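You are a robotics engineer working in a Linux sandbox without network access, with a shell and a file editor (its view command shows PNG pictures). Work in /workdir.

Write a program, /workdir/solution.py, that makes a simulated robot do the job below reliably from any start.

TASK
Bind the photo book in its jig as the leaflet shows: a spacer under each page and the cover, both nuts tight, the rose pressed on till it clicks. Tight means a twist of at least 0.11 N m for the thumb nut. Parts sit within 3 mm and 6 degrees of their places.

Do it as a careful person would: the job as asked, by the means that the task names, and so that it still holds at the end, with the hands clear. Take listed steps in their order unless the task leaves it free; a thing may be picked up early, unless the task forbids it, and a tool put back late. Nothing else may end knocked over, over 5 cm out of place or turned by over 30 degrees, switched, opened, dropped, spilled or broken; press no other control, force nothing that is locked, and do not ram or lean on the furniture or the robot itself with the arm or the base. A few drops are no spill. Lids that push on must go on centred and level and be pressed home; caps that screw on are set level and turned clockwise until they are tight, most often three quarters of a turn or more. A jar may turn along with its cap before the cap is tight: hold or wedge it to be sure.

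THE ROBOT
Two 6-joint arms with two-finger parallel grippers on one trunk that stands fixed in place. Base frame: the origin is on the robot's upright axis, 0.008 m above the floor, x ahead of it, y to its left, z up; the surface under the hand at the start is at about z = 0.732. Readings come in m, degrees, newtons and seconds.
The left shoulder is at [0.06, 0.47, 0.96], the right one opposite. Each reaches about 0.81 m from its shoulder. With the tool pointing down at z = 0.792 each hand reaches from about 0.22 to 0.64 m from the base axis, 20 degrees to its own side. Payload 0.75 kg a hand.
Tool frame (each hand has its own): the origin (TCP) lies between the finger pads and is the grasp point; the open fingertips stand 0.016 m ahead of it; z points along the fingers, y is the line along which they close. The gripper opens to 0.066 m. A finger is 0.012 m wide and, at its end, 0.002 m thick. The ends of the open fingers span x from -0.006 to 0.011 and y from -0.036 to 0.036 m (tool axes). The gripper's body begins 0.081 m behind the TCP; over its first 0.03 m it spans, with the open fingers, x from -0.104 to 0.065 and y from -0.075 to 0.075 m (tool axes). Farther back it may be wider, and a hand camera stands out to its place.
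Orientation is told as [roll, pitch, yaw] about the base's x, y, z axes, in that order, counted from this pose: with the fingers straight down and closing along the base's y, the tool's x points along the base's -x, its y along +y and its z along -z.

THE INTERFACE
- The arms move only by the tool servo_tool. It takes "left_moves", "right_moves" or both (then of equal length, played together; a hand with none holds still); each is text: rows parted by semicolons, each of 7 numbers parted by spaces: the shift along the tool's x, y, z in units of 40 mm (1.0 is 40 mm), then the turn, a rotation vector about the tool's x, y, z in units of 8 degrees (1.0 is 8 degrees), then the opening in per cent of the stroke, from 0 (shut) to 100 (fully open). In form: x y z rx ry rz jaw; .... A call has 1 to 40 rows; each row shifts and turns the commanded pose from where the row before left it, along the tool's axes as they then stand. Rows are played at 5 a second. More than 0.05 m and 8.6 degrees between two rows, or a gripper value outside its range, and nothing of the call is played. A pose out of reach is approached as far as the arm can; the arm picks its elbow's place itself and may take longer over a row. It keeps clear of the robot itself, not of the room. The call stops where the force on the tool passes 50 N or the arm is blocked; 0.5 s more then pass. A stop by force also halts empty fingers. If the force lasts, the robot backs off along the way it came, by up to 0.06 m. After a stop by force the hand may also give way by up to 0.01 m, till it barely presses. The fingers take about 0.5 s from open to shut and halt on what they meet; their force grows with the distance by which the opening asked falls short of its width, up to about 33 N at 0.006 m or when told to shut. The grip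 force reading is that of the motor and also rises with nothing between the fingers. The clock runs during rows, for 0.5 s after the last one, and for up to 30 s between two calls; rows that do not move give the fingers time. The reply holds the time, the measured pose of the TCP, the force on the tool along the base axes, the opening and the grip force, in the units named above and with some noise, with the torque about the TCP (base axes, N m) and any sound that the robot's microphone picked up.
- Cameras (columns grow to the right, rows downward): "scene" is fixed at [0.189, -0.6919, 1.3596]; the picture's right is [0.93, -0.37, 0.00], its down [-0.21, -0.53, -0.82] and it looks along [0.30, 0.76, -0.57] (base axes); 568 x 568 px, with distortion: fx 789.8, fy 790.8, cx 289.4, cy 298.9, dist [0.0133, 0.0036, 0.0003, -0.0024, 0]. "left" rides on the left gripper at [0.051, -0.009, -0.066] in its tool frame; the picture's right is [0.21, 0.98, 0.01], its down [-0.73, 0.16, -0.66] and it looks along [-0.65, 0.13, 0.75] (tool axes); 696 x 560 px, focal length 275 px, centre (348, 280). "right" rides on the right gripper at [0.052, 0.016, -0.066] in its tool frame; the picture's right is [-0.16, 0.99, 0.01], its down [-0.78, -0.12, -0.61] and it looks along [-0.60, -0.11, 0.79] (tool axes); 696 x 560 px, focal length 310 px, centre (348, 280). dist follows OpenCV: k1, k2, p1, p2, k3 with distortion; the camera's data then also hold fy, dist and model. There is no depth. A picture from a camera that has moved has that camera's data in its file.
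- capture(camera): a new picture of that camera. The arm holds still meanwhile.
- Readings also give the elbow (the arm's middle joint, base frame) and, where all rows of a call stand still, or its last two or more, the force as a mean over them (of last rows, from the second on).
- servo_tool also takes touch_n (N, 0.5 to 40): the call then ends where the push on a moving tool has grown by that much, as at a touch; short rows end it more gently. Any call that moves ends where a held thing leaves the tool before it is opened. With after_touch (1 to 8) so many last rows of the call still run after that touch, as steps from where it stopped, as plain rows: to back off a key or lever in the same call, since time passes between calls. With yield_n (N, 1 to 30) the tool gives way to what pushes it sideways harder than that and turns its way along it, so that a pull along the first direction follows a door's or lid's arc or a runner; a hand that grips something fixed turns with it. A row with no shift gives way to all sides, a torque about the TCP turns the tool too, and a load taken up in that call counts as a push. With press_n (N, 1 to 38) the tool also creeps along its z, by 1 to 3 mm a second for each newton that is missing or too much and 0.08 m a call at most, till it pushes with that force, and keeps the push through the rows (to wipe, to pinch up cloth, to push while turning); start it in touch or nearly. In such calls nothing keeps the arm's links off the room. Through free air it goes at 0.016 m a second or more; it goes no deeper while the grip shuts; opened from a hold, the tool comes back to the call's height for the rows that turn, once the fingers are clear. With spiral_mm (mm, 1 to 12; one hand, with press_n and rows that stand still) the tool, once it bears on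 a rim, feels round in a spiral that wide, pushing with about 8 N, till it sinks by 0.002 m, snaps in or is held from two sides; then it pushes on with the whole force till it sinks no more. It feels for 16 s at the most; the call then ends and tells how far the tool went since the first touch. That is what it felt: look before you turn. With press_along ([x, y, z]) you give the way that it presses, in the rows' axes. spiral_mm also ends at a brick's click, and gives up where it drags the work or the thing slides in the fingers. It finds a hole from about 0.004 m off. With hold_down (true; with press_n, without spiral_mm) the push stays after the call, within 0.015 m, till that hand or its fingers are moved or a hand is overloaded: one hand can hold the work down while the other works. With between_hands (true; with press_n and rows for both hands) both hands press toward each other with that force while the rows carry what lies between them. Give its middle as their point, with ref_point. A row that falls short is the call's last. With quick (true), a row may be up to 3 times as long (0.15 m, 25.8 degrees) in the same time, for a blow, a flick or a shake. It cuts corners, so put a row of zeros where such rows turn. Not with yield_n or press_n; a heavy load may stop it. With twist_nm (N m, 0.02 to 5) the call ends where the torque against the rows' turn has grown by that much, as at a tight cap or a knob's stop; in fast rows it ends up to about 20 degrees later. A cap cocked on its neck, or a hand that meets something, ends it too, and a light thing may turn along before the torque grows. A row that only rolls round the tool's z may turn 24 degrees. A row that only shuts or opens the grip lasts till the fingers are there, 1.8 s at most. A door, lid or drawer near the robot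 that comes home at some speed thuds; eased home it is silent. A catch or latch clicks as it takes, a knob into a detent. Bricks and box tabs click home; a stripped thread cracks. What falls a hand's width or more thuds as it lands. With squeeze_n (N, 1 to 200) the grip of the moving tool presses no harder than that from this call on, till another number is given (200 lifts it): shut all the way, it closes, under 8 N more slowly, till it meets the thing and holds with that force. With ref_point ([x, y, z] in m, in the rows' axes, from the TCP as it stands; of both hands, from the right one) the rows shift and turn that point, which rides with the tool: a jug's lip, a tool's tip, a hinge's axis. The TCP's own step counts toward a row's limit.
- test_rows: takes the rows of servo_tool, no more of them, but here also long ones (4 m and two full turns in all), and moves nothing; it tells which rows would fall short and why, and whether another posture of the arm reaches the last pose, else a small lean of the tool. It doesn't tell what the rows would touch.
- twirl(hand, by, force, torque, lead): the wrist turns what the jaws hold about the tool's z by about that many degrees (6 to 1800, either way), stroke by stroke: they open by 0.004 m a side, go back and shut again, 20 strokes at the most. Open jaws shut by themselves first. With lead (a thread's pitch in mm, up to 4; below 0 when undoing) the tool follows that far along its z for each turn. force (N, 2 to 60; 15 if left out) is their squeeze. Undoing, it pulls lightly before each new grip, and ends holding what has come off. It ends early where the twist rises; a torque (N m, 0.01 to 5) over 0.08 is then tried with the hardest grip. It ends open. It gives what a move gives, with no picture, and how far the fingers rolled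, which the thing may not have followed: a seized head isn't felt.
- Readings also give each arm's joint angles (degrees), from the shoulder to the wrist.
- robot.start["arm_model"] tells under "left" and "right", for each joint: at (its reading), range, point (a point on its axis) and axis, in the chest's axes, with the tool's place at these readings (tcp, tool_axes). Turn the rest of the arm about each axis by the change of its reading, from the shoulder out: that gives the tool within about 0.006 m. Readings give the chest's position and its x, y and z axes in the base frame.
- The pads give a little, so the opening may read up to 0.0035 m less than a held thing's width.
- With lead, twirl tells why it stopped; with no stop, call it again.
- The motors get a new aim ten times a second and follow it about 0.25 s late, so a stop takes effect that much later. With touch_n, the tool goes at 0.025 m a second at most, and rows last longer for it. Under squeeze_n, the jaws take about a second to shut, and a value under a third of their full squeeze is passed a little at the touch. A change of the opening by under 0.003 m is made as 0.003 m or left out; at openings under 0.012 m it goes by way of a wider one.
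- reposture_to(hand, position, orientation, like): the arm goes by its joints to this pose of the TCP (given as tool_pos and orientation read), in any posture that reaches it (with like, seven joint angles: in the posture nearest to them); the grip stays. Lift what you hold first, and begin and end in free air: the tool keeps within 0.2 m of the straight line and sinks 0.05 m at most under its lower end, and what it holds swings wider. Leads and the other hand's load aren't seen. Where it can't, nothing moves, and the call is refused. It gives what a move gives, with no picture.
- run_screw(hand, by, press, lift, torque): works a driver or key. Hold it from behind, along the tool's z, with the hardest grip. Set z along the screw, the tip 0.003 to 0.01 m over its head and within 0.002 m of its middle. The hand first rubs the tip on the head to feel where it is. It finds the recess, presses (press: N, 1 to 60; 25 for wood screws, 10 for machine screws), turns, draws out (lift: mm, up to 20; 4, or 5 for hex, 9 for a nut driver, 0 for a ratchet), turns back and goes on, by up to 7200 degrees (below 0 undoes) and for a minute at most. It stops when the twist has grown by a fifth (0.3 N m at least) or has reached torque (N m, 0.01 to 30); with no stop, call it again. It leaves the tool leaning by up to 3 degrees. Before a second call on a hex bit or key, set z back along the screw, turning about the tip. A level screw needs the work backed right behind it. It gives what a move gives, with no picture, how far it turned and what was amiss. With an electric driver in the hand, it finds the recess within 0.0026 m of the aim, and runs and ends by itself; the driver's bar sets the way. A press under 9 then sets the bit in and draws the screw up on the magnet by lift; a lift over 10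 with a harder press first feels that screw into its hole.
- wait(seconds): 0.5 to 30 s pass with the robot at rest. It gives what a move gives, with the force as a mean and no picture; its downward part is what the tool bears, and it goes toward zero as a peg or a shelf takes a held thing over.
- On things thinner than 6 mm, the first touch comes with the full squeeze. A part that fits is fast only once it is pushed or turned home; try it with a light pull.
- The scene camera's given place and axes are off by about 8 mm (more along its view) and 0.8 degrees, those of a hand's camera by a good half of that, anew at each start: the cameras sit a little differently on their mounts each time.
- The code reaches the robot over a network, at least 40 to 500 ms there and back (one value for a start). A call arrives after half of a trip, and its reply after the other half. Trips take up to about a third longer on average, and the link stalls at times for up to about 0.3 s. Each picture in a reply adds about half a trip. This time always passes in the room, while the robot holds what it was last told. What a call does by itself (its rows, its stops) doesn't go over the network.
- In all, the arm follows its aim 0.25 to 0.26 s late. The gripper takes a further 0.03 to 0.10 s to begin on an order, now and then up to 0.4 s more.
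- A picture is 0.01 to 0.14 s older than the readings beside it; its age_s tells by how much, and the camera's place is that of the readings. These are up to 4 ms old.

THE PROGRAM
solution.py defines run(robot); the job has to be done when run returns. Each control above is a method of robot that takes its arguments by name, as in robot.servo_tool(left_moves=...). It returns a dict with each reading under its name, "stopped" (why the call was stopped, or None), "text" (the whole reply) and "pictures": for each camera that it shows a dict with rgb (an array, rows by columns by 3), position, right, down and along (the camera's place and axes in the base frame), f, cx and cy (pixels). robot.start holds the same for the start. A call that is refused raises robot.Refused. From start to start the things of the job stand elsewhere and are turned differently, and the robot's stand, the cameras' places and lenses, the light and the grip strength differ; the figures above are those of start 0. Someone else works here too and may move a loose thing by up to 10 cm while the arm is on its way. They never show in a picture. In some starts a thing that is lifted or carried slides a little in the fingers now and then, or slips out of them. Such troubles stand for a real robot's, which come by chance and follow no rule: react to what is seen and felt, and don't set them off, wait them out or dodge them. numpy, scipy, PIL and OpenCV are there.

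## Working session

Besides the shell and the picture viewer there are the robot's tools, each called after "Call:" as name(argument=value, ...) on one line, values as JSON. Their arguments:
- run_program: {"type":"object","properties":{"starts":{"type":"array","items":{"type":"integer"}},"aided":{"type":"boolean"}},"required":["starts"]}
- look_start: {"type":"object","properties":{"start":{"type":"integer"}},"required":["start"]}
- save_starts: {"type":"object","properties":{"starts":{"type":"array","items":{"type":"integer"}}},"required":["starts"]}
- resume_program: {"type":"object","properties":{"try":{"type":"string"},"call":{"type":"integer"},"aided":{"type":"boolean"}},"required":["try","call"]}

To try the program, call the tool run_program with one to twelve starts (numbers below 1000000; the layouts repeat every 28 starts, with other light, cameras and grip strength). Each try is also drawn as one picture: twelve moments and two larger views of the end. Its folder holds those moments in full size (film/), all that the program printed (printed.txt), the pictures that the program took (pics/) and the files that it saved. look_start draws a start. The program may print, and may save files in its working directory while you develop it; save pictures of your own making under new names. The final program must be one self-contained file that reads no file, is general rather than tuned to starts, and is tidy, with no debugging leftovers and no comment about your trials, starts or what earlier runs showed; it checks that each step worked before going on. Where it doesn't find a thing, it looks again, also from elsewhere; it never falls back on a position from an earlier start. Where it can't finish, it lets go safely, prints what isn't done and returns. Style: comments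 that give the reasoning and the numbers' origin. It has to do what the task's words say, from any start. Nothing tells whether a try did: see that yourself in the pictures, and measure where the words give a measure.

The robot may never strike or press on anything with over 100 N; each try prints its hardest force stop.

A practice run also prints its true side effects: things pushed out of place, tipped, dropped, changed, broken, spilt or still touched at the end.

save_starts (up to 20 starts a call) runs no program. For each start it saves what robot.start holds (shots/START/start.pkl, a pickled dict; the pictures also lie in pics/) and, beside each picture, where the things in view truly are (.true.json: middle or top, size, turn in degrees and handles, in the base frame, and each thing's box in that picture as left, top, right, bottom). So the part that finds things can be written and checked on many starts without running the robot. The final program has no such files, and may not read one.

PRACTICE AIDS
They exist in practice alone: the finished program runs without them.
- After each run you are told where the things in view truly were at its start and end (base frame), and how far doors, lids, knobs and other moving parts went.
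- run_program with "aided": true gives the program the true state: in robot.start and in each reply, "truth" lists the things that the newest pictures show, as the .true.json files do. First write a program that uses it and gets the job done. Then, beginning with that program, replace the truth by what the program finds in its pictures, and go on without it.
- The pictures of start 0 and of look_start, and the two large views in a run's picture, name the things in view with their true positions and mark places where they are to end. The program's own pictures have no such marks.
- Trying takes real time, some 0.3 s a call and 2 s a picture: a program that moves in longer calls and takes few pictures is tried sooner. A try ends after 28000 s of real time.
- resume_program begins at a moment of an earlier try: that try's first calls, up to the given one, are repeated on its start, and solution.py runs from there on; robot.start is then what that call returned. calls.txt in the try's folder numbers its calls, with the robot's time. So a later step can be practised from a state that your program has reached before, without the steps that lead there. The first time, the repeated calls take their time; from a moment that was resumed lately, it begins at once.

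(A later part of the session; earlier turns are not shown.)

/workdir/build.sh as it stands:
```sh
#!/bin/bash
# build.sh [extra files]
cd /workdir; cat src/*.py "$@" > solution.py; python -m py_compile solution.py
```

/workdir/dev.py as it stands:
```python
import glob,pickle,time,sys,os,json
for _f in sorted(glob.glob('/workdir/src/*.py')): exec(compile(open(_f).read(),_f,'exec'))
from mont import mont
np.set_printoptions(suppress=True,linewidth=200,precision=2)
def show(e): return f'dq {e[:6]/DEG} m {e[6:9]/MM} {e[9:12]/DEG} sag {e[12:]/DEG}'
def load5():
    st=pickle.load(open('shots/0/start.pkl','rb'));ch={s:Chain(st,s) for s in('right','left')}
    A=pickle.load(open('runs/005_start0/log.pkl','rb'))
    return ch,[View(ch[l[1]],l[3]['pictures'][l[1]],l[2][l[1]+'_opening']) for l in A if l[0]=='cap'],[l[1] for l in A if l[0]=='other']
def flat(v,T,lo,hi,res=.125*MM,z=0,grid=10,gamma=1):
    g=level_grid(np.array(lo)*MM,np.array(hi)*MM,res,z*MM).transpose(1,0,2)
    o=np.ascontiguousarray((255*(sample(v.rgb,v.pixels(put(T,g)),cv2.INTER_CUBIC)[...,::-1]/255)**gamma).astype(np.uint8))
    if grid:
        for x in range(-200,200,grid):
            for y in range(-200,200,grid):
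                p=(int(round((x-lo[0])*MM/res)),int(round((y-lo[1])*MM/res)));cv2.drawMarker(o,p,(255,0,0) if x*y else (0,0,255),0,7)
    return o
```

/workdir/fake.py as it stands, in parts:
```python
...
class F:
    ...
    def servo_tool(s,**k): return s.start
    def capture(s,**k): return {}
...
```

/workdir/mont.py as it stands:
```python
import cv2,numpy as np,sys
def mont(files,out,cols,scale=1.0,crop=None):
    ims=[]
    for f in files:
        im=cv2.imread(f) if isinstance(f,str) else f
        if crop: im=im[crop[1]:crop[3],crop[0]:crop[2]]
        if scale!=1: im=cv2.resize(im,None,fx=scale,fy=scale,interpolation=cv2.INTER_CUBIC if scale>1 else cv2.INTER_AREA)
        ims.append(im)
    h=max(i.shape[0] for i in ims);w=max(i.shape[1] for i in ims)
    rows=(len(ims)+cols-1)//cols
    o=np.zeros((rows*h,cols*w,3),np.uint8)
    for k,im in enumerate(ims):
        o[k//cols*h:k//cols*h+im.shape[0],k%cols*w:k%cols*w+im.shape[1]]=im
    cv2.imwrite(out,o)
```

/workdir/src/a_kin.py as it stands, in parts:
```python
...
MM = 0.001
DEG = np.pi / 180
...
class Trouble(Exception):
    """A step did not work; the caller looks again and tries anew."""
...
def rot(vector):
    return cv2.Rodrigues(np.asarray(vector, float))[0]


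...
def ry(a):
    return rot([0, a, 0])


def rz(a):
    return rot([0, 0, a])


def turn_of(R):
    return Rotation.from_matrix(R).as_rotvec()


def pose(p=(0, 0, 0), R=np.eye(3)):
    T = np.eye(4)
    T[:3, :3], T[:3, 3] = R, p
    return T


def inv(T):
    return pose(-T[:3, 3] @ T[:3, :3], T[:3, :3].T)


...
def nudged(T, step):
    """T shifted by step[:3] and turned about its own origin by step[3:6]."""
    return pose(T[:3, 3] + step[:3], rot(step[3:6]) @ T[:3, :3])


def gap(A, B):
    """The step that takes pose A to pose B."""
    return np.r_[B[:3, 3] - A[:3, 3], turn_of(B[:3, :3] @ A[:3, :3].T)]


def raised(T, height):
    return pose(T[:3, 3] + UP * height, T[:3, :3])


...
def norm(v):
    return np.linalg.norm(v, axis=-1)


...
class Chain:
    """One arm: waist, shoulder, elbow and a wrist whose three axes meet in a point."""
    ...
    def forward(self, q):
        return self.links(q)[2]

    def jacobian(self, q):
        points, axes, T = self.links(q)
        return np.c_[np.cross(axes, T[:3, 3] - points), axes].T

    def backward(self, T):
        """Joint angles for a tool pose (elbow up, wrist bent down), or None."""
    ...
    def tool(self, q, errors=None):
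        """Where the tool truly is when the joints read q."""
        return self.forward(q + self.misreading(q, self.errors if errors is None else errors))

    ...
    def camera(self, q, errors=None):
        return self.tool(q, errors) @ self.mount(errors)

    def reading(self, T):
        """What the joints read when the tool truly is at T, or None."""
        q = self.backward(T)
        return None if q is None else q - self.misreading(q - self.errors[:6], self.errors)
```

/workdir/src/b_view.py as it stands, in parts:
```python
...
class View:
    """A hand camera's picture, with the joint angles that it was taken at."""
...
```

```bash
cd /workdir; cat > src/d_arm.py <<'E'
# ------------------------------------------------------------------------------ motion

DOWN = np.diag([-1.0, 1.0, -1.0])       # the tool's axes at roll = pitch = yaw = 0
STROKE = 66 * MM
# Joint ranges, some degrees inside arm_model's, and clear of the stretched elbow and wrist.
LOWEST = np.array([-150, -40, 27, -150, 14, -170]) * DEG
HIGHEST = np.array([150, 67, 150, 150, 120, 170]) * DEG


def tool_axes(yaw, tilt):
    """Fingers down, then leant about the line they close along; tilt > 0 raises the camera."""
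    return rz(yaw) @ DOWN @ ry(tilt)


def room(q):
    """How far a posture is from the nearest end of a joint's range; below 0 it is past it."""
    return -1.0 if q is None else min(np.min(q - LOWEST), np.min(HIGHEST - q))


class Slack:
    """Kalman filter for the play between each joint's aim and its reading.

    Friction holds a soft joint still until its aim is some way off: (aim - reading) lies in
    a band, and at the band's edge while the joint turns. At the shoulder that band is worth
    2 cm of height. The state is the bands' middles (6), their half widths (6), and the
    scatter of the orientation last commanded (3).
    """

    SCATTER = np.array([0.4 * MM] * 3 + [0.2 * DEG] * 3)    # how well the arm repeats a move
    HALF = np.array([0.2, 0.8, 0.5, 0.3, 0.3, 0.25]) * DEG  # first guess of the half widths

    def __init__(self):
        self.x = np.r_[np.zeros(6), self.HALF, np.zeros(3)]
        self.P = np.diag(np.r_[1.5 * self.HALF, 0.5 * self.HALF, np.zeros(3)] ** 2)

    def age(self, travel, turned):
        """The bands change with the posture, by about a quarter over a radian of travel."""
        self.P += travel * np.diag(np.r_[0.25 * self.HALF, 0.1 * self.HALF, np.zeros(3)] ** 2)
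        if turned:
            self.x[12:] = self.P[12:] = self.P[:, 12:] = 0
            self.P[12:, 12:] = np.diag(self.SCATTER[3:] ** 2)

    def learn(self, lag, ways, to_joints):
        """ways is 1 or -1 for each joint that was last dragged forward or back, else 0."""
        beyond = lag - self.x[:6] - to_joints[:, 3:] @ self.x[12:]
        ways = np.where((ways == 0) & (abs(beyond) > self.x[6:12]), np.sign(beyond), ways)
        used = ways != 0
        H = np.c_[np.eye(6), np.diag(ways), to_joints[:, 3:]][used]
        noise = to_joints[used] * np.r_[self.SCATTER[:3], [0.04 * DEG] * 3]
        S = H @ self.P @ H.T + noise @ noise.T + np.eye(len(H)) * (0.05 * DEG) ** 2
        gain = np.linalg.solve(S, H @ self.P).T
        self.x += gain @ (lag[used] - H @ self.x)
        self.x[6:12] = np.maximum(self.x[6:12], 0.03 * DEG)
        self.P -= gain @ S @ gain.T


class Arm:
    """Moves one arm so that its readings, not its commands, arrive where they should."""

    def __init__(self, robot, side):
        self.robot, self.side = robot, side
        self.sign = 1 if side == "left" else -1
        self.chain = Chain(robot.start, side)
        self.slack, self.dice = Slack(), np.random.default_rng(0)
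        self.read(robot.start)
        self.command, self.jaw = self.chain.forward(self.q), self.opening

    def read(self, reply):
        axes = Rotation.from_euler("xyz", reply[self.side + "_orientation"], degrees=True).as_matrix()
        self.q = self.chain.backward(pose(reply[self.side + "_tool_pos"], axes @ DOWN))
        # The third of the seven angles is fixed, and the left arm's rolls count mirrored.
        self.angles = np.delete(reply[self.side + "_joint angles"], 2) * np.tile([-self.sign, 1], 3)
        self.opening = reply[self.side + "_opening"]
        self.reply = reply

    @property
    def T(self):
        return self.chain.tool(self.q)

    @property
    def aim(self):
        return self.chain.backward(self.command)

    def play(self, poses, **options):
        """Sends commanded poses as rows, which the robot takes to 0.1 mm and 0.01 degrees."""
        rows = []
        for T in poses:
            step = gap(self.command, T)
            for left in range(1 + int(max(norm(step[:3]) / (44 * MM), norm(step[3:]) / (8 * DEG))), 0, -1):
                move = inv(self.command) @ T
                shift = np.round(move[:3, 3] / left / MM, 1)
                turn = np.round(turn_of(move[:3, :3]) / left / DEG, 2)
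                self.command = self.command @ pose(shift * MM, rot(turn * DEG))
                numbers = [*shift / 40, *turn / 8, np.clip(100 * self.jaw / STROKE, 0, 100)]
                rows.append(" ".join(f"{n:.5f}" for n in numbers))
        for first in range(0, len(rows), 40):
            moves = {self.side + "_moves": ";".join(rows[first:first + 40])}
            self.read(self.robot.servo_tool(**moves, **options))
            if self.reply["stopped"] or "out of reach" in self.reply["text"]:
                self.command = self.chain.forward(self.q)       # the robot starts anew from here
                raise Trouble(f"the {self.side} arm stopped short: {self.reply['stopped'] or 'out of reach'}")

    def follow(self, path, learn=True, **options):
        """Leads the readings along a path of postures, each aim ahead by its joint's play."""
        middle, half = self.slack.x[:6], self.slack.x[6:12]
        first, last, lag, ways, poses = self.q, self.q, self.aim - self.q, np.zeros(6), []
        for q in path:
            turning = abs(q - last) > 0.05 * DEG
            ways = np.where(turning, np.sign(q - last), ways)
            lag = np.where(turning, middle + ways * half, lag)
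            last = np.where(turning, q, last)
            poses.append(self.chain.forward(q + lag))
        self.slack.age(norm((last - first)[:3]) + norm((last - first)[3:]) / 4, True)
        self.play(poses + poses[-1:], **options)
        if learn:
            self.slack.learn(self.aim - self.q, ways, np.linalg.inv(self.chain.jacobian(self.q)))

    def posture(self, T):
        q = self.chain.reading(T)
        if room(q) < -2 * DEG:
            raise Trouble(f"a pose is out of the {self.side} arm's reach")
        return q

    def swing(self, q):
        """Goes to a posture by the joints, without dipping on the way."""
        here, there = self.chain.forward(self.q), self.chain.forward(q)
        path = []
        for s in eased(max(norm(there[:3, 3] - here[:3, 3]) / (25 * MM), np.max(abs(q - self.q)) / (5 * DEG))):
            between = self.q + s * (q - self.q)
            T = self.chain.forward(between)
            lifted = self.chain.backward(raised(T, here[2, 3] + s * (there[2, 3] - here[2, 3]) - T[2, 3]))
            path.append(lifted if room(lifted) > -3 * DEG else between)
        self.follow(path)

    def glide(self, T, learn=True):
        """Goes straight to a true pose, to a millimetre or two."""
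        here, step = self.T, gap(self.T, T)
        shares = eased(max(norm(step[:3]) / (8 * MM), norm(step[3:]) / (4 * DEG)))
        self.follow([self.posture(nudged(here, s * step)) for s in shares], learn)

    def nudge(self, T, learn=True):
        """One small correction toward a true pose.

        It only shifts the command, since a turn would add its own scatter. Shifts are tried
        on many likely versions of the joints' play, and the one that does best is sent.
        """
        J = self.chain.jacobian(self.q)
        to_joints, wanted = np.linalg.inv(J), gap(self.T, T)
        x = self.dice.multivariate_normal(self.slack.x, self.slack.P, 80, check_valid="ignore")
        scatter = np.c_[self.dice.normal(size=(80, 3)) * Slack.SCATTER[:3], x[:, 12:]]
        pull = self.aim - self.q - x[:, :6] - scatter @ to_joints.T
        weights = np.array([1, 1, 0.4, 15 * MM, 15 * MM, 35 * MM])     # a turn counts by its lever
        best = self.dice.normal(size=(20, 3)) * [4 * MM, 4 * MM, 10 * MM] + wanted[:3]
        for _ in range(6):
            shifts = self.dice.multivariate_normal(best.mean(0), 2 * np.cov(best.T), 250, check_valid="ignore")
            drive = pull + (shifts @ to_joints[:, :3].T)[:, None]
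            moved = drive - np.clip(drive, -x[:, 6:12], x[:, 6:12])
            best = shifts[np.argsort(np.sum(((moved @ J.T - wanted) * weights) ** 2, (1, 2)))[:20]]
        before, rows = self.angles, 2 + int(norm(best[0]) / (2 * MM))
        self.play([nudged(self.command, np.r_[best[0], 0, 0, 0] * min(1, k / rows)) for k in range(1, rows + 2)])
        self.slack.age(0.02, False)
        if learn:
            self.slack.learn(self.aim - self.q, np.sign(self.angles - before), to_joints)

    def look(self):
        picture = self.robot.capture(camera=self.side)["pictures"][self.side]
        return View(self.chain, picture, self.opening)


def eased(rows):
    """Shares of a move, from above 0 to 1, that begin and end slowly so that nothing swings over."""
    return (1 - np.cos(np.linspace(0, np.pi, 6 + int(rows))[1:])) / 2


E
cat > e3.py <<'E'
def run(robot):
    np.set_printoptions(suppress=True,linewidth=200,precision=2)
    a=Arm(robot,'right');c=a.chain;F=open('out.txt','w')
    def rep(tag,T): 
        e=gap(T,a.T);print(tag,(e[:3]/MM).round(1),(e[3:]/DEG).round(1),'%.2f'%norm(e[:2]/MM),file=F,flush=True);return e
    rng=np.random.default_rng(0)
    for k in range(6): a.swing(c.backward(pose([.35,-.15,.88]+rng.normal(size=3)*.03,tool_axes(rng.uniform(-90,90)*DEG,10*DEG))))
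    for k in range(8):
        T=pose([.45+.008*k,-.05+.006*k,.80],tool_axes(-88*DEG,30*DEG))
        a.swing(c.backward(pose([.35,-.1,.86],tool_axes(rng.uniform(-90,90)*DEG,10*DEG))))
        print(c.backward(T)/DEG,a.slack.x/DEG,file=F)
        a.swing(c.backward(raised(T,.025)));rep('swing',raised(T,.025))
        a.glide(raised(T,.007));rep('down',raised(T,.007))
        for i in range(8):
            a.nudge(raised(T,.003));e=rep(' settle',T)
            if norm(e[:2])<.3*MM: break
        for z in (-1,-5,-12,-20,-30,-38):
            U=raised(T,z*MM);a.nudge(U);rep('   sink',U)
    print(a.reply['t'])
E
./build.sh e3.py
```

```text
(no output)
```

Call:
run_program(starts=[0], aided=true)

```text
start 0: the program ran to its end; ended at 320 s after 122 calls; force stops 0; side effects: none; picture: runs/009_start0/film.png
truly, at the start (base frame, m): spacer strip middle [0.301, 0.062, 0.733], turned 2.0 degrees; book page middle [0.51, -0.247, 0.745], turned 68.0 degrees; spacer strip middle [0.308, -0.004, 0.744], turned -2.0 degrees; book page middle [0.31, 0.158, 0.744], turned 93.0 degrees; spacer strip middle [0.306, -0.039, 0.744], turned 10.0 degrees; book page middle [0.402, 0.159, 0.744], turned -105.0 degrees; spacer strip middle [0.303, -0.063, 0.744], turned 1.0 degrees; book page middle [0.44, -0.195, 0.745], turned 86.0 degrees; spacer strip middle [0.316, -0.11, 0.744], turned 16.0 degrees; book cover middle [0.508, 0.168, 0.742], turned -8.0 degrees; thumb nut middle [0.596, -0.052, 0.737], turned -133.0 degrees; thumb nut middle [0.621, -0.22, 0.737], turned -175.0 degrees; rose button middle [0.574, -0.007, 0.739], turned -81.0 degrees; rose pot middle [0.457, 0.376, 0.746], turned -96.0 degrees; rose pot middle [0.398, 0.32,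 0.746], turned -50.0 degrees; chimney middle [0.419, 0.402, 0.748], turned -111.0 degrees
truly, at the end (base frame, m): book page middle [0.51, -0.247, 0.745], turned 68.0 degrees; spacer strip middle [0.308, -0.004, 0.744], turned -2.0 degrees; book page middle [0.31, 0.158, 0.744], turned 93.0 degrees; spacer strip middle [0.306, -0.039, 0.744], turned 10.0 degrees; book page middle [0.402, 0.159, 0.744], turned -105.0 degrees; spacer strip middle [0.303, -0.063, 0.744], turned 1.0 degrees; book page middle [0.44, -0.195, 0.745], turned 86.0 degrees; spacer strip middle [0.316, -0.11, 0.744], turned 16.0 degrees; book cover middle [0.508, 0.168, 0.742], turned -8.0 degrees; thumb nut middle [0.621, -0.22, 0.737], turned -175.0 degrees; rose button middle [0.574, -0.007, 0.739], turned -81.0 degrees; book back board middle [0.479, -0.033, 0.753], turned -86.0 degrees; board rest middle [0.315, -0.059, 0.737], turned 6.0 degrees; board rest middle [0.402, 0.159, 0.736], turned -89.0 degrees; board rest middle [0.473, -0.224, 0.737], turned -126.0 degrees; rose pot middle [0.457, 0.376, 0.746], turned -96.0 degrees
truly, parts that move: pink mailer left inner wall turns from 90 (shut) to 0 (open) degrees: -0 at the start, -0 to -0 on the way, -0 at the end
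320.0
```

```bash
cd /workdir; cat $(ls -d runs/* | tail -1)/out.txt | tr -s ' '
```

```text
[ 39.14 44.45 77.57 34.77 44.34 104.77] [ 0.02 -0.23 0.08 -0.02 0.01 0.03 0.14 0.67 0.35 0.09 0.23 0.19 0.01 -0.09 -0.05]
swing [ 0.3 0.1 -0.9] [ 0.1 0.3 -0. ] 0.32
down [-2.3 1. 0.8] [0.2 0.1 0.5] 2.51
 settle [-0.8 0.7 3.7] [-0. 0.3 0.5] 1.06
 settle [-0.4 0.3 3.6] [-0. 0.4 0.4] 0.50
 settle [-0.4 0.3 3.6] [-0. 0.4 0.4] 0.50
 settle [-0.4 0.3 3.6] [-0. 0.4 0.4] 0.50
 settle [-0.4 0.3 3.6] [-0. 0.4 0.4] 0.50
 settle [-0.4 0.3 3.6] [-0. 0.4 0.4] 0.50
 settle [-0.5 -0.2 3.4] [-0. 0.5 0.5] 0.54
 settle [-0.1 0. 3.5] [-0. 0.3 0.4] 0.10
 sink [-0.4 -0.6 -0.9] [-0.2 0.6 0.3] 0.72
 sink [0.1 0. 1.1] [-0. 0.3 0.4] 0.10
 sink [-0.4 -0.2 0.2] [-0.1 0.5 0.5] 0.45
 sink [-0.1 -0.3 -0.4] [-0.1 0.5 0.4] 0.32
 sink [-0.5 -0.3 0.9] [-0.1 0.5 0.5] 0.58
 sink [ 0. -0. -0.3] [-0.1 0.5 0.4] 0.00
[ 39.1 46.23 74.02 33.78 45.82 106.14] [-0.04 -0.38 0.11 -0.07 0. 0.05 0.13 0.71 0.1 0.07 0.13 0.16 -0.27 0.15 -0.01]
swing [-1.7 -1.3 -1.3] [-0.3 0.4 0.1] 2.14
down [ 0.1 -0.7 0.6] [-0.1 0.3 0. ] 0.71
 settle [ 0.7 -0.5 2.1] [-0.3 0.4 -0.1] 0.86
 settle [ 1. -0.4 2.2] [-0.2 0.3 -0.1] 1.08
 settle [0. 0.2 2.4] [-0.3 0.5 -0.3] 0.20
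 sink [1.9 1.4 2.5] [ 0.1 -0.2 -0.2] 2.36
 sink [1.7 1. 1.1] [ 0.2 -0.3 -0.2] 1.97
 sink [0.7 0.7 0.1] [ 0.1 -0.3 -0.1] 0.99
 sink [-0.3 -0.2 -0.9] [ 0. -0. -0.] 0.36
 sink [ 0.1 -0.1 -0.4] [ 0.1 -0.1 -0.3] 0.14
 sink [0.2 2. 3.7] [ 0.1 -0.3 0.2] 2.01
[ 39.06 48.1 70.29 32.82 47.4 107.5 ] [-0.04 -0.44 0.18 0.01 -0.14 -0.03 0.13 0.8 0.13 0.09 0.13 0.08 0.03 0.08 0.11]
swing [-0.4 -0.7 -1. ] [-0.2 -0. -0. ] 0.81
down [0.9 0.2 0.1] [-0.1 -0.1 -0. ] 0.92
 settle [1.4 0.5 4.8] [ 0. -0.3 -0.1] 1.49
 settle [1.6 0.5 3.5] [ 0. -0.3 -0.2] 1.68
 settle [0. 0.5 3.7] [-0. 0.3 -0.1] 0.50
 settle [-0.1 0.4 3.6] [-0. 0.3 -0.1] 0.41
 settle [0. 0.5 3.7] [-0. 0.3 -0.1] 0.50
 settle [-0.3 0.3 3.6] [-0. 0.3 -0.1] 0.42
 settle [-0.4 0.5 3.7] [-0. 0.3 -0. ] 0.64
 settle [0. 0.8 3.6] [0.2 0.1 0.1] 0.80
 sink [-1.1 0.2 -0.5] [ 0.3 -0.1 -0.1] 1.12
 sink [-1.8 -0.3 0. ] [0.1 0.2 0. ] 1.82
 sink [-1.8 -1.6 -2. ] [-0. 0.4 -0.1] 2.41
 sink [-0.4 -0.2 -1.5] [-0. 0.3 -0.1] 0.45
 sink [-0.4 -0.1 -0.1] [ 0.1 0.3 -0. ] 0.41
 sink [ 0. -0.1 0.3] [ 0.2 0.1 -0. ] 0.10
[ 39.02 50.08 66.33 31.89 49.09 108.88] [ 0.02 -0.61 0.42 -0.03 -0.13 -0.12 0.16 0.81 0.15 0.09 0.1 0.06 -0.21 0.09 0.27]
swing [-1.2 -0.5 -0.9] [-0.2 0.1 0.1] 1.30
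down [0.3 0.5 2.1] [ 0. -0.2 -0. ] 0.58
 settle [0.3 0.4 3.3] [ 0.1 -0.2 -0.1] 0.50
 settle [0.3 0.6 2.8] [ 0. -0.2 -0.1] 0.67
 settle [-0.1 0.4 2.7] [ 0. 0. -0.2] 0.41
 settle [0. 0.4 2.7] [-0. -0. -0.2] 0.40
 settle [0. 0.4 2.7] [-0. -0. -0.2] 0.40
 settle [0. 0.4 2.7] [-0. -0. -0.2] 0.40
 settle [-0.1 0.4 2.7] [ 0. 0. -0.2] 0.41
 settle [-0.1 0.4 2.7] [ 0. 0. -0.2] 0.41
 sink [0.2 0.3 0.5] [ 0. -0.1 -0.1] 0.36
 sink [-0.2 0.1 0.2] [-0.1 -0. 0. ] 0.22
 sink [-0.5 -0.1 -0.9] [-0.1 -0. 0. ] 0.51
 sink [-1.1 -0.8 -1.3] [-0.2 0.2 -0.2] 1.36
 sink [-1.5 -1. -1.7] [-0.4 0.3 -0.2] 1.80
 sink [-0.8 -0.7 -0.8] [-0.4 0.4 -0.2] 1.06
[ 38.98 52.2 62.09 30.97 50.92 110.28] [-0.03 -0.53 0.36 0.03 -0.15 -0.15 0.16 0.81 0.2 0.1 0.13 0.09 0.07 0.01 0.08]
swing [-0.8 -1.3 -1. ] [-0. 0.3 0.1] 1.53
down [-0.1 0.9 0.8] [ 0.1 -0.1 0. ] 0.91
 settle [ 0. -0. 2.8] [ 0. -0. 0.3] 0.00
 sink [ 0.2 0.1 -0.3] [ 0. -0.1 0. ] 0.22
 sink [0.3 0.2 0.3] [ 0.1 -0.1 0. ] 0.36
 sink [0.4 0.2 0.9] [ 0.1 -0.1 0. ] 0.45
 sink [0.2 0.4 0.3] [ 0.2 -0.1 0.1] 0.45
 sink [0. 0. 0.3] [ 0.2 -0.2 0.1] 0.00
 sink [ 0. -0. -0.9] [-0.1 0.3 0.1] 0.00
[ 38.94 54.5 57.49 30.06 52.92 111.73] [-0.01 -0.58 0.34 0.06 -0.16 -0.15 0.14 0.8 0.25 0.08 0.15 0.09 -0.02 0.11 -0.04]
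swing [-0.1 0.4 -0.5] [-0.1 0.1 0.2] 0.41
down [0.4 0.3 2.1] [-0.1 -0.2 0. ] 0.50
 settle [-0.1 -0.1 2. ] [-0.2 -0. -0.1] 0.14
 sink [ 0. -0.5 0. ] [-0.1 -0. -0.1] 0.50
 sink [-0.7 -0.9 -0.1] [-0.3 0.3 -0.2] 1.14
 sink [0.7 0.2 0.9] [-0.1 -0.1 -0.2] 0.73
 sink [-1.5 -1.3 -2.5] [-0.5 0.4 -0.1] 1.98
 sink [-1.4 -1.2 -1.1] [-0.5 0.5 0.1] 1.84
 sink [-0.5 -0.5 0.1] [-0.5 0.4 -0.1] 0.71
[ 38.9 57.04 52.4 29.16 55.15 113.25] [-0.03 -0.6 0.51 0.01 -0.19 -0.1 0.13 0.8 0.2 0.09 0.14 0.09 -0.15 -0.18 0.01]
swing [-0.9 -0.2 -2.2] [-0.3 0.3 -0. ] 0.92
down [1. 0.1 2.4] [ 0.1 0. -0.1] 1.00
 settle [-0.1 -1. 1.9] [-0. 0.1 -0.1] 1.00
 settle [-0.1 -0.6 2.2] [-0. 0.3 -0.3] 0.61
 settle [-0.1 -0.6 2.2] [-0. 0.3 -0.3] 0.61
 settle [-0.1 -0.6 2.2] [-0. 0.3 -0.3] 0.61
 settle [-0.1 -0.6 2.2] [-0. 0.3 -0.3] 0.61
 settle [-0.1 -0.6 2.2] [-0. 0.3 -0.3] 0.61
 settle [0.6 0. 3.6] [-0. 0.3 -0.2] 0.60
 settle [0.5 0. 3.5] [-0. 0.3 -0.3] 0.50
 sink [ 0.5 -0.2 1.2] [-0.1 0.4 -0.4] 0.54
 sink [ 0.4 -0.6 -0.3] [-0.3 0.5 -0.2] 0.72
 sink [ 0.3 -0.3 -0.2] [-0. 0.1 -0.3] 0.42
 sink [ 0.1 -0.4 1.4] [ 0.1 0. -0.3] 0.41
 sink [-0.6 -1.1 -0.5] [-0.3 0.5 -0.3] 1.25
 sink [0.5 0.3 1.4] [ 0.1 0. -0.3] 0.58
[ 38.87 59.92 46.63 28.24 57.71 114.88] [-0.03 -0.54 0.4 -0.03 -0.28 -0.17 0.13 0.76 0.27 0.13 0.17 0.11 0.06 -0.1 -0.01]
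swing [ 1.3 0.9 -0.8] [ 0. -0.1 -0.1] 1.58
down [-0.5 -0.5 -1.5] [-0.3 0.3 0.2] 0.71
 settle [-1. -0.7 2.9] [-0.4 0.4 0.1] 1.22
 settle [-1. -0.7 2.9] [-0.4 0.4 0.1] 1.22
 settle [ 0.1 -0. 2.8] [-0.3 0.3 -0. ] 0.10
 sink [0.6 0.1 2. ] [-0.2 0.3 -0.1] 0.61
 sink [-0.5 -0.5 -0.7] [-0.4 0.6 0. ] 0.71
 sink [0.6 0.4 2. ] [-0.1 0.2 -0. ] 0.72
 sink [-0.6 -0.5 -1.7] [-0.5 0.6 0. ] 0.78
 sink [0.7 0.4 1.6] [-0.3 0.4 0. ] 0.81
 sink [1. 0.3 1.7] [-0. 0.1 -0. ] 1.04
```

```bash
cd /workdir; cat > e4.py <<'E'
import pickle
def run(robot):
    a=Arm(robot,'right');c=a.chain;LOG={}
    def rows(ws): return ';'.join('0 %.4f 0 0 0 0 100'%(w/40) for w in ws)
    for tag,R,n in [('2',[rows([2])],60),('2b',[rows([2])],60),('.3',[rows([.3])],80),('AB',[rows([15]),rows([-15])],25),('slow',[rows([.1]*20)],25)]:
        a.read(robot.reposture_to(hand='right',position=[.40,-.25,.87],orientation=[0,0,0]))
        robot.servo_tool(right_moves=rows([5]*6))
        L=[]
        for i in range(n):
            for r in R:
                a.read(robot.servo_tool(right_moves=r));L.append(a.reply)
        LOG[tag]=L
    pickle.dump(LOG,open('log.pkl','wb'))
E
./build.sh e4.py
```

```text
(no output)
```

Call:
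run_program(starts=[0], aided=true)

```text
start 0: the program ran to its end; ended at 422 s after 285 calls; force stops 0; side effects: none; picture: runs/010_start0/film.png
truly, at the start (base frame, m): spacer strip middle [0.301, 0.062, 0.733], turned 2.0 degrees; book page middle [0.51, -0.247, 0.745], turned 68.0 degrees; spacer strip middle [0.308, -0.004, 0.744], turned -2.0 degrees; book page middle [0.31, 0.158, 0.744], turned 93.0 degrees; spacer strip middle [0.306, -0.039, 0.744], turned 10.0 degrees; book page middle [0.402, 0.159, 0.744], turned -105.0 degrees; spacer strip middle [0.303, -0.063, 0.744], turned 1.0 degrees; book page middle [0.44, -0.195, 0.745], turned 86.0 degrees; spacer strip middle [0.316, -0.11, 0.744], turned 16.0 degrees; book cover middle [0.508, 0.168, 0.742], turned -8.0 degrees; thumb nut middle [0.596, -0.052, 0.737], turned -133.0 degrees; thumb nut middle [0.621, -0.22, 0.737], turned -175.0 degrees; rose button middle [0.574, -0.007, 0.739], turned -81.0 degrees; rose pot middle [0.457, 0.376, 0.746], turned -96.0 degrees; rose pot middle [0.398, 0.32, 0.746], turned -50.0 degrees; chimney middle [0.419, 0.402, 0.748], turned -111.0 degrees
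truly, at the end (base frame, m): spacer strip middle [0.301, 0.062, 0.733], turned 2.0 degrees; book page middle [0.51, -0.247, 0.745], turned 68.0 degrees; spacer strip middle [0.308, -0.004, 0.744], turned -2.0 degrees; book page middle [0.31, 0.158, 0.744], turned 93.0 degrees; spacer strip middle [0.306, -0.039, 0.744], turned 10.0 degrees; book page middle [0.402, 0.159, 0.744], turned -105.0 degrees; spacer strip middle [0.303, -0.063, 0.744], turned 1.0 degrees; book page middle [0.44, -0.195, 0.745], turned 86.0 degrees; spacer strip middle [0.316, -0.11, 0.744], turned 16.0 degrees; book cover middle [0.508, 0.168, 0.742], turned -8.0 degrees; thumb nut middle [0.596, -0.052, 0.737], turned -133.0 degrees; thumb nut middle [0.621, -0.22, 0.737], turned -175.0 degrees; rose button middle [0.574, -0.007, 0.739], turned -81.0 degrees; board rest middle [0.473, -0.224, 0.737], turned -126.0 degrees; board rest middle [0.315, -0.059, 0.737], turned 6.0 degrees; pink mailer left inner wall middle [0.386, -0.33, 0.733], turned to -0.0 degrees (shut 90.0, open 0.0)
truly, parts that move: pink mailer left inner wall turns from 90 (shut) to 0 (open) degrees: -0 at the start, -0 to -0 on the way, -0 at the end; pink mailer left wall top turns from 90 (shut) to 0 (open) degrees: -0 at the start, -0 to -0 on the way, -0 at the end
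```

```bash
cd /workdir; cat >> dev.py <<'E'
def plot(series,out,w=1100,h=170):
    ims=[]
    for name,Y,rng in series:
        im=np.full((h,w,3),255,np.uint8);Y=np.array(Y).reshape(len(Y),-1)
        cv2.line(im,(0,h//2),(w,h//2),(200,200,200));cv2.line(im,(0,0),(w,0),(0,0,0))
        for k in range(Y.shape[1]):
            p=np.c_[np.linspace(5,w-5,len(Y)),h/2-Y[:,k]/rng*h/2].astype(np.int32);col=[(0,0,255),(0,160,0),(255,0,0),(0,0,0),(200,0,200),(0,180,180)][k]
            cv2.polylines(im,[p],False,col,1,cv2.LINE_AA)
            for x in p: cv2.circle(im,tuple(int(i) for i in x),2,col,-1)
        cv2.putText(im,f'{name} +-{rng}',(5,15),0,.5,(0,0,0));ims.append(im)
    cv2.imwrite(out,np.vstack(ims))
E
rm -f v/*; python -c "
from dev import *
L=pickle.load(open('runs/010_start0/log.pkl','rb'));S=[]
for k,s in [('2',2),('2b',2),('.3',.3),('slow',2),('AB',0)]:
    X=np.array([l['right_tool_pos'] for l in L[k]])/MM;X[:,1]-=s*np.arange(len(X))
    if k=='AB': X=X[2::2]
    X-=X.mean(0);S.append((k,X,2));O=np.array([l['right_orientation'] for l in L[k]]);print(k,X.std(0),O.std(0))
plot(S,'v/p.png')
"
```

```text
2 [0.49 0.41 0.65] [0.07 0.04 0.04]
2b [0.52 0.42 0.53] [0.07 0.04 0.05]
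.3 [0.31 0.57 0.33] [0.04 0.03 0.02]
slow [0.42 0.38 0.38] [0.05 0.04 0.02]
AB [0.77 0.59 0.54] [0.28 0.41 0.15]
```

View /workdir/v/p.png

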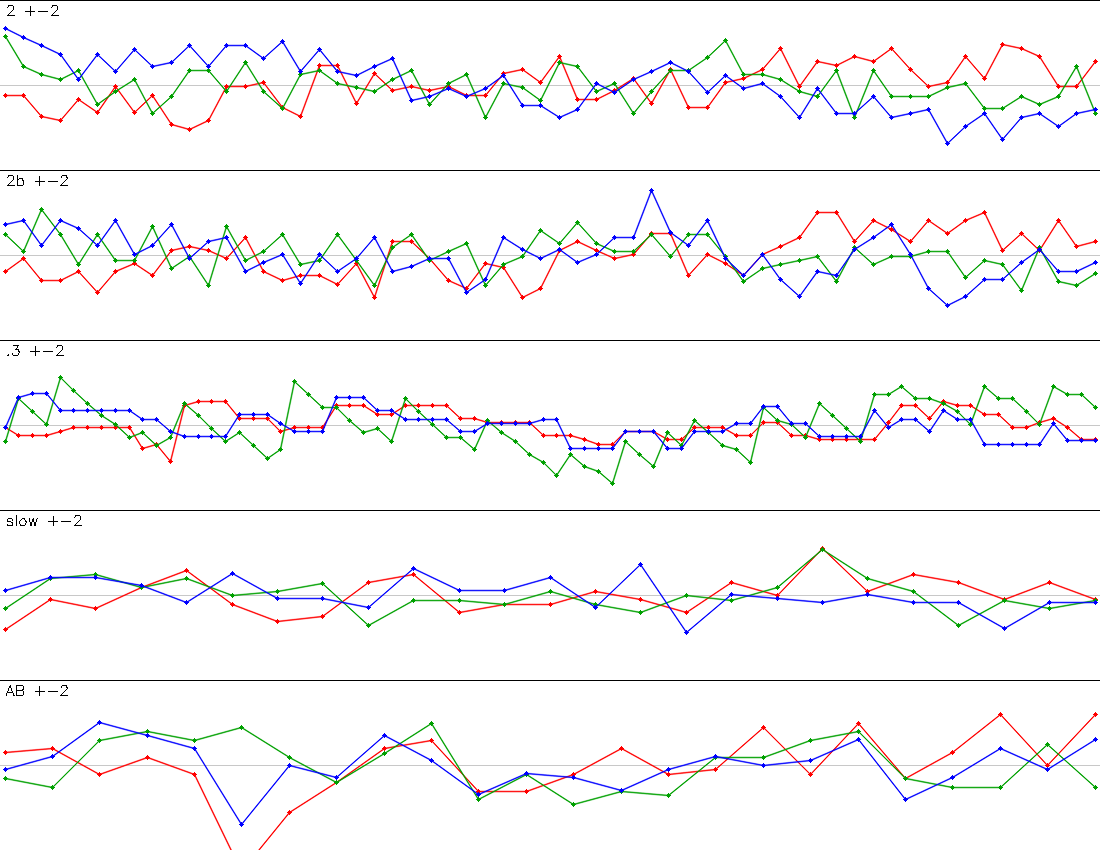

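```bash
cd /workdir; python -c "
from dev import *
L=pickle.load(open('runs/010_start0/log.pkl','rb'));S=[]
A=L['AB']
for a,b in zip(A[::2],A[1::2]): print(a['right_tool_pos'],a['right_orientation'],a['right_joint angles'],'|',b['right_tool_pos'],b['right_orientation'],b['right_joint angles'],b['t'])
for a in L['.3'][30:50]: print(a['right_tool_pos'],a['right_orientation'],a['right_joint angles'],a['right_contact_force'])
" | tr -d ,
```

```text
[0.3965 -0.209 0.8646] [-0.5 0.7 0.3] [37.8 22.4 0.0 97.7 0.1 60.8 37.4] | [0.3977 -0.2221 0.8584] [-1.0 1.4 0.0] [36.3 22.4 0.0 99.1 0.1 60.3 36.1] 241.3
[0.3966 -0.2089 0.8637] [-0.5 0.7 0.3] [37.8 22.5 0.0 97.7 0.1 60.7 37.4] | [0.3979 -0.2218 0.8578] [-1.0 1.5 0.0] [36.3 22.5 0.0 99.0 0.1 60.3 36.2] 243.5
[0.3967 -0.2091 0.864] [-0.5 0.8 0.3] [37.7 22.5 0.0 97.6 0.1 60.9 37.4] | [0.3975 -0.2219 0.8577] [-1.1 1.5 0.0] [36.3 22.5 0.0 99.0 0.1 60.4 36.2] 245.7
[0.3961 -0.208 0.8648] [-0.5 0.8 0.3] [37.9 22.5 0.0 97.5 0.1 61.0 37.6] | [0.3969 -0.2206 0.8579] [-1.1 1.5 0.0] [36.5 22.5 0.0 99.1 0.1 60.3 36.4] 248.0
[0.3965 -0.2078 0.8645] [-0.5 0.7 0.3] [37.9 22.5 0.0 97.5 0.1 60.9 37.6] | [0.3963 -0.2206 0.8573] [-1.1 1.6 0.0] [36.5 22.5 0.0 99.2 0.1 60.3 36.4] 250.2
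[0.3961 -0.208 0.8642] [-0.5 0.7 0.3] [37.9 22.5 0.0 97.6 0.1 60.8 37.5] | [0.3961 -0.2202 0.8571] [-1.1 1.5 0.0] [36.6 22.5 0.0 99.2 0.1 60.2 36.5] 252.5
[0.3938 -0.2077 0.8624] [-0.7 0.9 0.3] [38.2 22.6 0.0 97.9 0.1 60.7 37.8] | [0.3962 -0.2214 0.8574] [-1.1 1.6 0.0] [36.5 22.4 0.0 99.3 0.1 60.3 36.4] 254.7
[0.3952 -0.2084 0.8638] [-0.6 0.8 0.3] [37.9 22.4 0.0 97.9 0.1 60.7 37.6] | [0.3954 -0.2224 0.8569] [-1.1 1.6 0.0] [36.4 22.3 0.0 99.6 0.1 60.1 36.3] 257.0
[0.3959 -0.209 0.8635] [-0.5 0.7 0.3] [37.8 22.4 0.0 97.9 0.1 60.6 37.5] | [0.3976 -0.2222 0.8577] [-1.0 1.5 0.0] [36.3 22.4 0.0 99.2 0.1 60.2 36.1] 259.2
[0.3967 -0.2083 0.8645] [-0.5 0.7 0.3] [37.8 22.5 0.0 97.5 0.1 60.9 37.5] | [0.3974 -0.2212 0.8573] [-1.0 1.5 0.0] [36.4 22.5 0.0 99.1 0.1 60.2 36.3] 261.4
[0.3969 -0.2076 0.8639] [-0.5 0.7 0.3] [37.9 22.7 0.0 97.4 0.1 60.8 37.5] | [0.3959 -0.221 0.8563] [-1.1 1.6 0.0] [36.5 22.6 0.0 99.3 0.1 60.2 36.4] 263.7
[0.3957 -0.2094 0.8631] [-0.6 0.8 0.3] [37.8 22.5 0.0 97.9 0.1 60.7 37.5] | [0.3961 -0.2229 0.8563] [-1.1 1.6 0.0] [36.3 22.4 0.0 99.5 0.1 60.1 36.2] 265.9
[0.3957 -0.2088 0.8636] [-0.5 0.7 0.3] [37.9 22.4 0.0 97.8 0.1 60.6 37.5] | [0.3964 -0.2231 0.8563] [-1.1 1.6 0.0] [36.2 22.4 0.0 99.4 0.1 60.1 36.1] 268.1
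[0.3961 -0.2095 0.8635] [-0.5 0.7 0.3] [37.7 22.4 0.0 97.9 0.1 60.6 37.4] | [0.3962 -0.2235 0.8567] [-1.1 1.6 0.0] [36.2 22.4 0.0 99.5 0.1 60.1 36.1] 270.4
[0.3967 -0.2092 0.8632] [-0.5 0.7 0.3] [37.7 22.6 0.0 97.8 0.1 60.6 37.4] | [0.3973 -0.2225 0.8568] [-1.1 1.6 0.0] [36.3 22.5 0.0 99.2 0.1 60.3 36.1] 272.6
[0.3961 -0.2093 0.8637] [-0.6 0.8 0.3] [37.8 22.5 0.0 97.7 0.1 60.8 37.4] | [0.3971 -0.2218 0.8571] [-1.1 1.6 0.0] [36.3 22.5 0.0 99.2 0.1 60.2 36.2] 274.8
[0.3962 -0.2084 0.864] [-0.5 0.8 0.3] [37.9 22.5 0.0 97.6 0.1 60.8 37.5] | [0.3969 -0.2207 0.8578] [-1.0 1.5 0.0] [36.5 22.5 0.0 99.0 0.1 60.3 36.3] 277.1
[0.3972 -0.2084 0.8638] [-0.5 0.7 0.2] [37.8 22.6 0.0 97.5 0.1 60.8 37.5] | [0.3973 -0.2223 0.8573] [-1.1 1.6 0.0] [36.3 22.6 0.0 99.0 0.1 60.4 36.1] 279.3
[0.3961 -0.208 0.8639] [-0.5 0.7 0.3] [37.9 22.6 0.0 97.6 0.1 60.8 37.6] | [0.3968 -0.2214 0.8569] [-1.1 1.6 0.0] [36.4 22.6 0.0 99.1 0.1 60.3 36.3] 281.6
[0.3973 -0.2078 0.8644] [-0.5 0.7 0.3] [37.8 22.6 0.0 97.3 0.1 60.9 37.5] | [0.3974 -0.2216 0.8566] [-1.1 1.6 0.0] [36.3 22.6 0.0 99.1 0.1 60.2 36.2] 283.8
[0.396 -0.2089 0.863] [-0.6 0.9 0.3] [37.8 22.6 0.0 97.7 0.1 60.8 37.4] | [0.3964 -0.222 0.8562] [-1.1 1.6 0.0] [36.4 22.5 0.0 99.4 0.1 60.1 36.2] 286.1
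[0.3966 -0.2091 0.8635] [-0.5 0.7 0.3] [37.8 22.5 0.0 97.7 0.1 60.7 37.4] | [0.3982 -0.2216 0.8581] [-1.0 1.4 0.0] [36.3 22.5 0.0 98.9 0.1 60.3 36.1] 288.4
[0.3975 -0.2091 0.8642] [-0.5 0.7 0.3] [37.7 22.6 0.0 97.4 0.1 60.9 37.3] | [0.397 -0.2214 0.8568] [-1.1 1.5 0.0] [36.4 22.6 0.0 99.1 0.1 60.2 36.3] 290.6
[0.3963 -0.2081 0.8637] [-0.5 0.8 0.3] [37.9 22.6 0.0 97.6 0.1 60.8 37.5] | [0.3972 -0.2217 0.8569] [-1.1 1.6 0.0] [36.3 22.6 0.0 99.1 0.1 60.3 36.2] 292.8
[0.3975 -0.2091 0.8644] [-0.6 0.8 0.2] [37.7 22.6 0.0 97.4 0.1 61.0 37.3] | [0.3972 -0.2223 0.8579] [-1.1 1.6 0.1] [36.3 22.5 0.0 99.1 0.1 60.5 36.1] 295.1
[0.3975 -0.2142 0.8647] [-0.5 0.7 0.1] [37.1 22.0 0.0 98.4 0.1 60.5 36.9] [-8.9 -6.8 0.3]
[0.3975 -0.2142 0.8647] [-0.5 0.7 0.1] [37.1 22.0 0.0 98.4 0.1 60.5 36.9] [-9.5 -5.9 0.5]
[0.3975 -0.2142 0.8647] [-0.5 0.7 0.1] [37.1 22.0 0.0 98.4 0.1 60.5 36.9] [-9.6 -7.5 1.0]
[0.3972 -0.2139 0.8644] [-0.5 0.7 0.1] [37.2 22.0 0.0 98.4 0.1 60.5 37.0] [-8.3 -7.3 1.4]
[0.3972 -0.2139 0.8644] [-0.5 0.7 0.1] [37.2 22.0 0.0 98.4 0.1 60.5 37.0] [-8.8 -6.5 0.3]
[0.3971 -0.2129 0.8646] [-0.5 0.7 0.1] [37.3 22.1 0.0 98.2 0.1 60.6 37.1] [-8.4 -7.4 -0.2]
[0.3971 -0.2129 0.8646] [-0.5 0.7 0.1] [37.3 22.1 0.0 98.1 0.1 60.7 37.1] [-8.9 -7.7 1.0]
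[0.3971 -0.2128 0.8646] [-0.5 0.7 0.1] [37.3 22.1 0.0 98.1 0.1 60.7 37.1] [-8.8 -6.5 0.3]
[0.3971 -0.2128 0.8646] [-0.5 0.7 0.1] [37.3 22.1 0.0 98.1 0.1 60.7 37.1] [-8.8 -7.7 0.3]
[0.3968 -0.2127 0.8647] [-0.5 0.8 0.1] [37.4 22.1 0.0 98.1 0.1 60.7 37.2] [-8.1 -6.6 0.2]
[0.3968 -0.2127 0.8647] [-0.5 0.8 0.1] [37.4 22.1 0.0 98.1 0.1 60.7 37.2] [-7.6 -6.5 -0.2]
[0.3968 -0.2119 0.864] [-0.6 0.8 0.1] [37.5 22.3 0.0 98.0 0.1 60.7 37.3] [-7.8 -7.2 1.1]
[0.3967 -0.2119 0.864] [-0.6 0.8 0.1] [37.5 22.3 0.0 98.0 0.1 60.7 37.3] [-6.5 -5.7 0.6]
[0.3966 -0.2117 0.864] [-0.6 0.8 0.1] [37.5 22.3 0.0 98.0 0.1 60.7 37.3] [-8.1 -5.6 1.3]
[0.3966 -0.2117 0.864] [-0.6 0.8 0.1] [37.5 22.3 0.0 98.0 0.1 60.7 37.3] [-5.9 -5.9 -0.1]
[0.3969 -0.2104 0.8644] [-0.5 0.7 0.1] [37.6 22.3 0.0 97.9 0.1 60.8 37.4] [-9.0 -7.7 0.9]
[0.3969 -0.2104 0.8644] [-0.5 0.7 0.1] [37.6 22.3 0.0 97.9 0.1 60.8 37.4] [-8.8 -8.1 0.1]
[0.3969 -0.2104 0.8644] [-0.5 0.7 0.1] [37.6 22.3 0.0 97.9 0.1 60.8 37.4] [-9.1 -6.9 1.5]
[0.3967 -0.2093 0.864] [-0.5 0.7 0.1] [37.7 22.5 0.0 97.7 0.1 60.8 37.5] [-8.4 -7.0 1.0]
[0.3967 -0.2093 0.864] [-0.5 0.7 0.1] [37.7 22.5 0.0 97.7 0.1 60.8 37.5] [-9.6 -7.9 1.2]
```

```bash
cd /workdir; python - <<'E'
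s=open('src/d_arm.py').read()
s=s.replace('''        before, rows = self.angles, 2 + int(norm(best[0]) / (2 * MM))
        self.play([nudged(self.command, np.r_[best[0], 0, 0, 0] * min(1, k / rows)) for k in range(1, rows + 2)])
''','''        before = self.angles
        self.play([nudged(self.command, np.r_[best[0], 0, 0, 0])] * 2)
''')
s=s.replace('''            self.slack.learn(self.aim - self.q, ways, np.linalg.inv(self.chain.jacobian(self.q)))
''','''            self.slack.learn(self.aim - self.q + ways * shaken, ways, to_joints)
''')
s=s.replace('''        middle, half = self.slack.x[:6], self.slack.x[6:12]
''','''        # Every row scatters anew, which shakes a slow joint ahead by about that scatter.
        to_joints = np.linalg.inv(self.chain.jacobian(path[-1]))
        shaken = np.minimum(norm(to_joints * Slack.SCATTER), 0.6 * self.slack.x[6:12])
        middle, half = self.slack.x[:6], self.slack.x[6:12] - shaken
''')
s=s.replace("[0.2, 0.8, 0.5, 0.3, 0.3, 0.25]","[0.15, 0.85, 0.45, 0.25, 0.25, 0.2]")
open('src/d_arm.py','w').write(s)
s=open('e3.py').read()
s=s.replace("def run(robot):","""import pickle
LOG=[]
_p=Arm.play
def play(s,poses,**k):
    q,an=s.q,s.angles;_p(s,poses,**k);LOG.append((s.side,q,an,[s.chain.backward(p) for p in poses],s.aim,s.q,s.angles,s.reply))
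Arm.play=play
def run(robot):""").replace("    print(a.reply['t'])","    pickle.dump(LOG,open('log.pkl','wb'))").replace("range(8):\n        T=pose([.45+.008*k,-.05+.006*k","range(12):\n        T=pose([.45+.006*k,-.05+.004*k")
open('e3.py','w').write(s)
E
./build.sh e3.py
```

```text
(no output)
```

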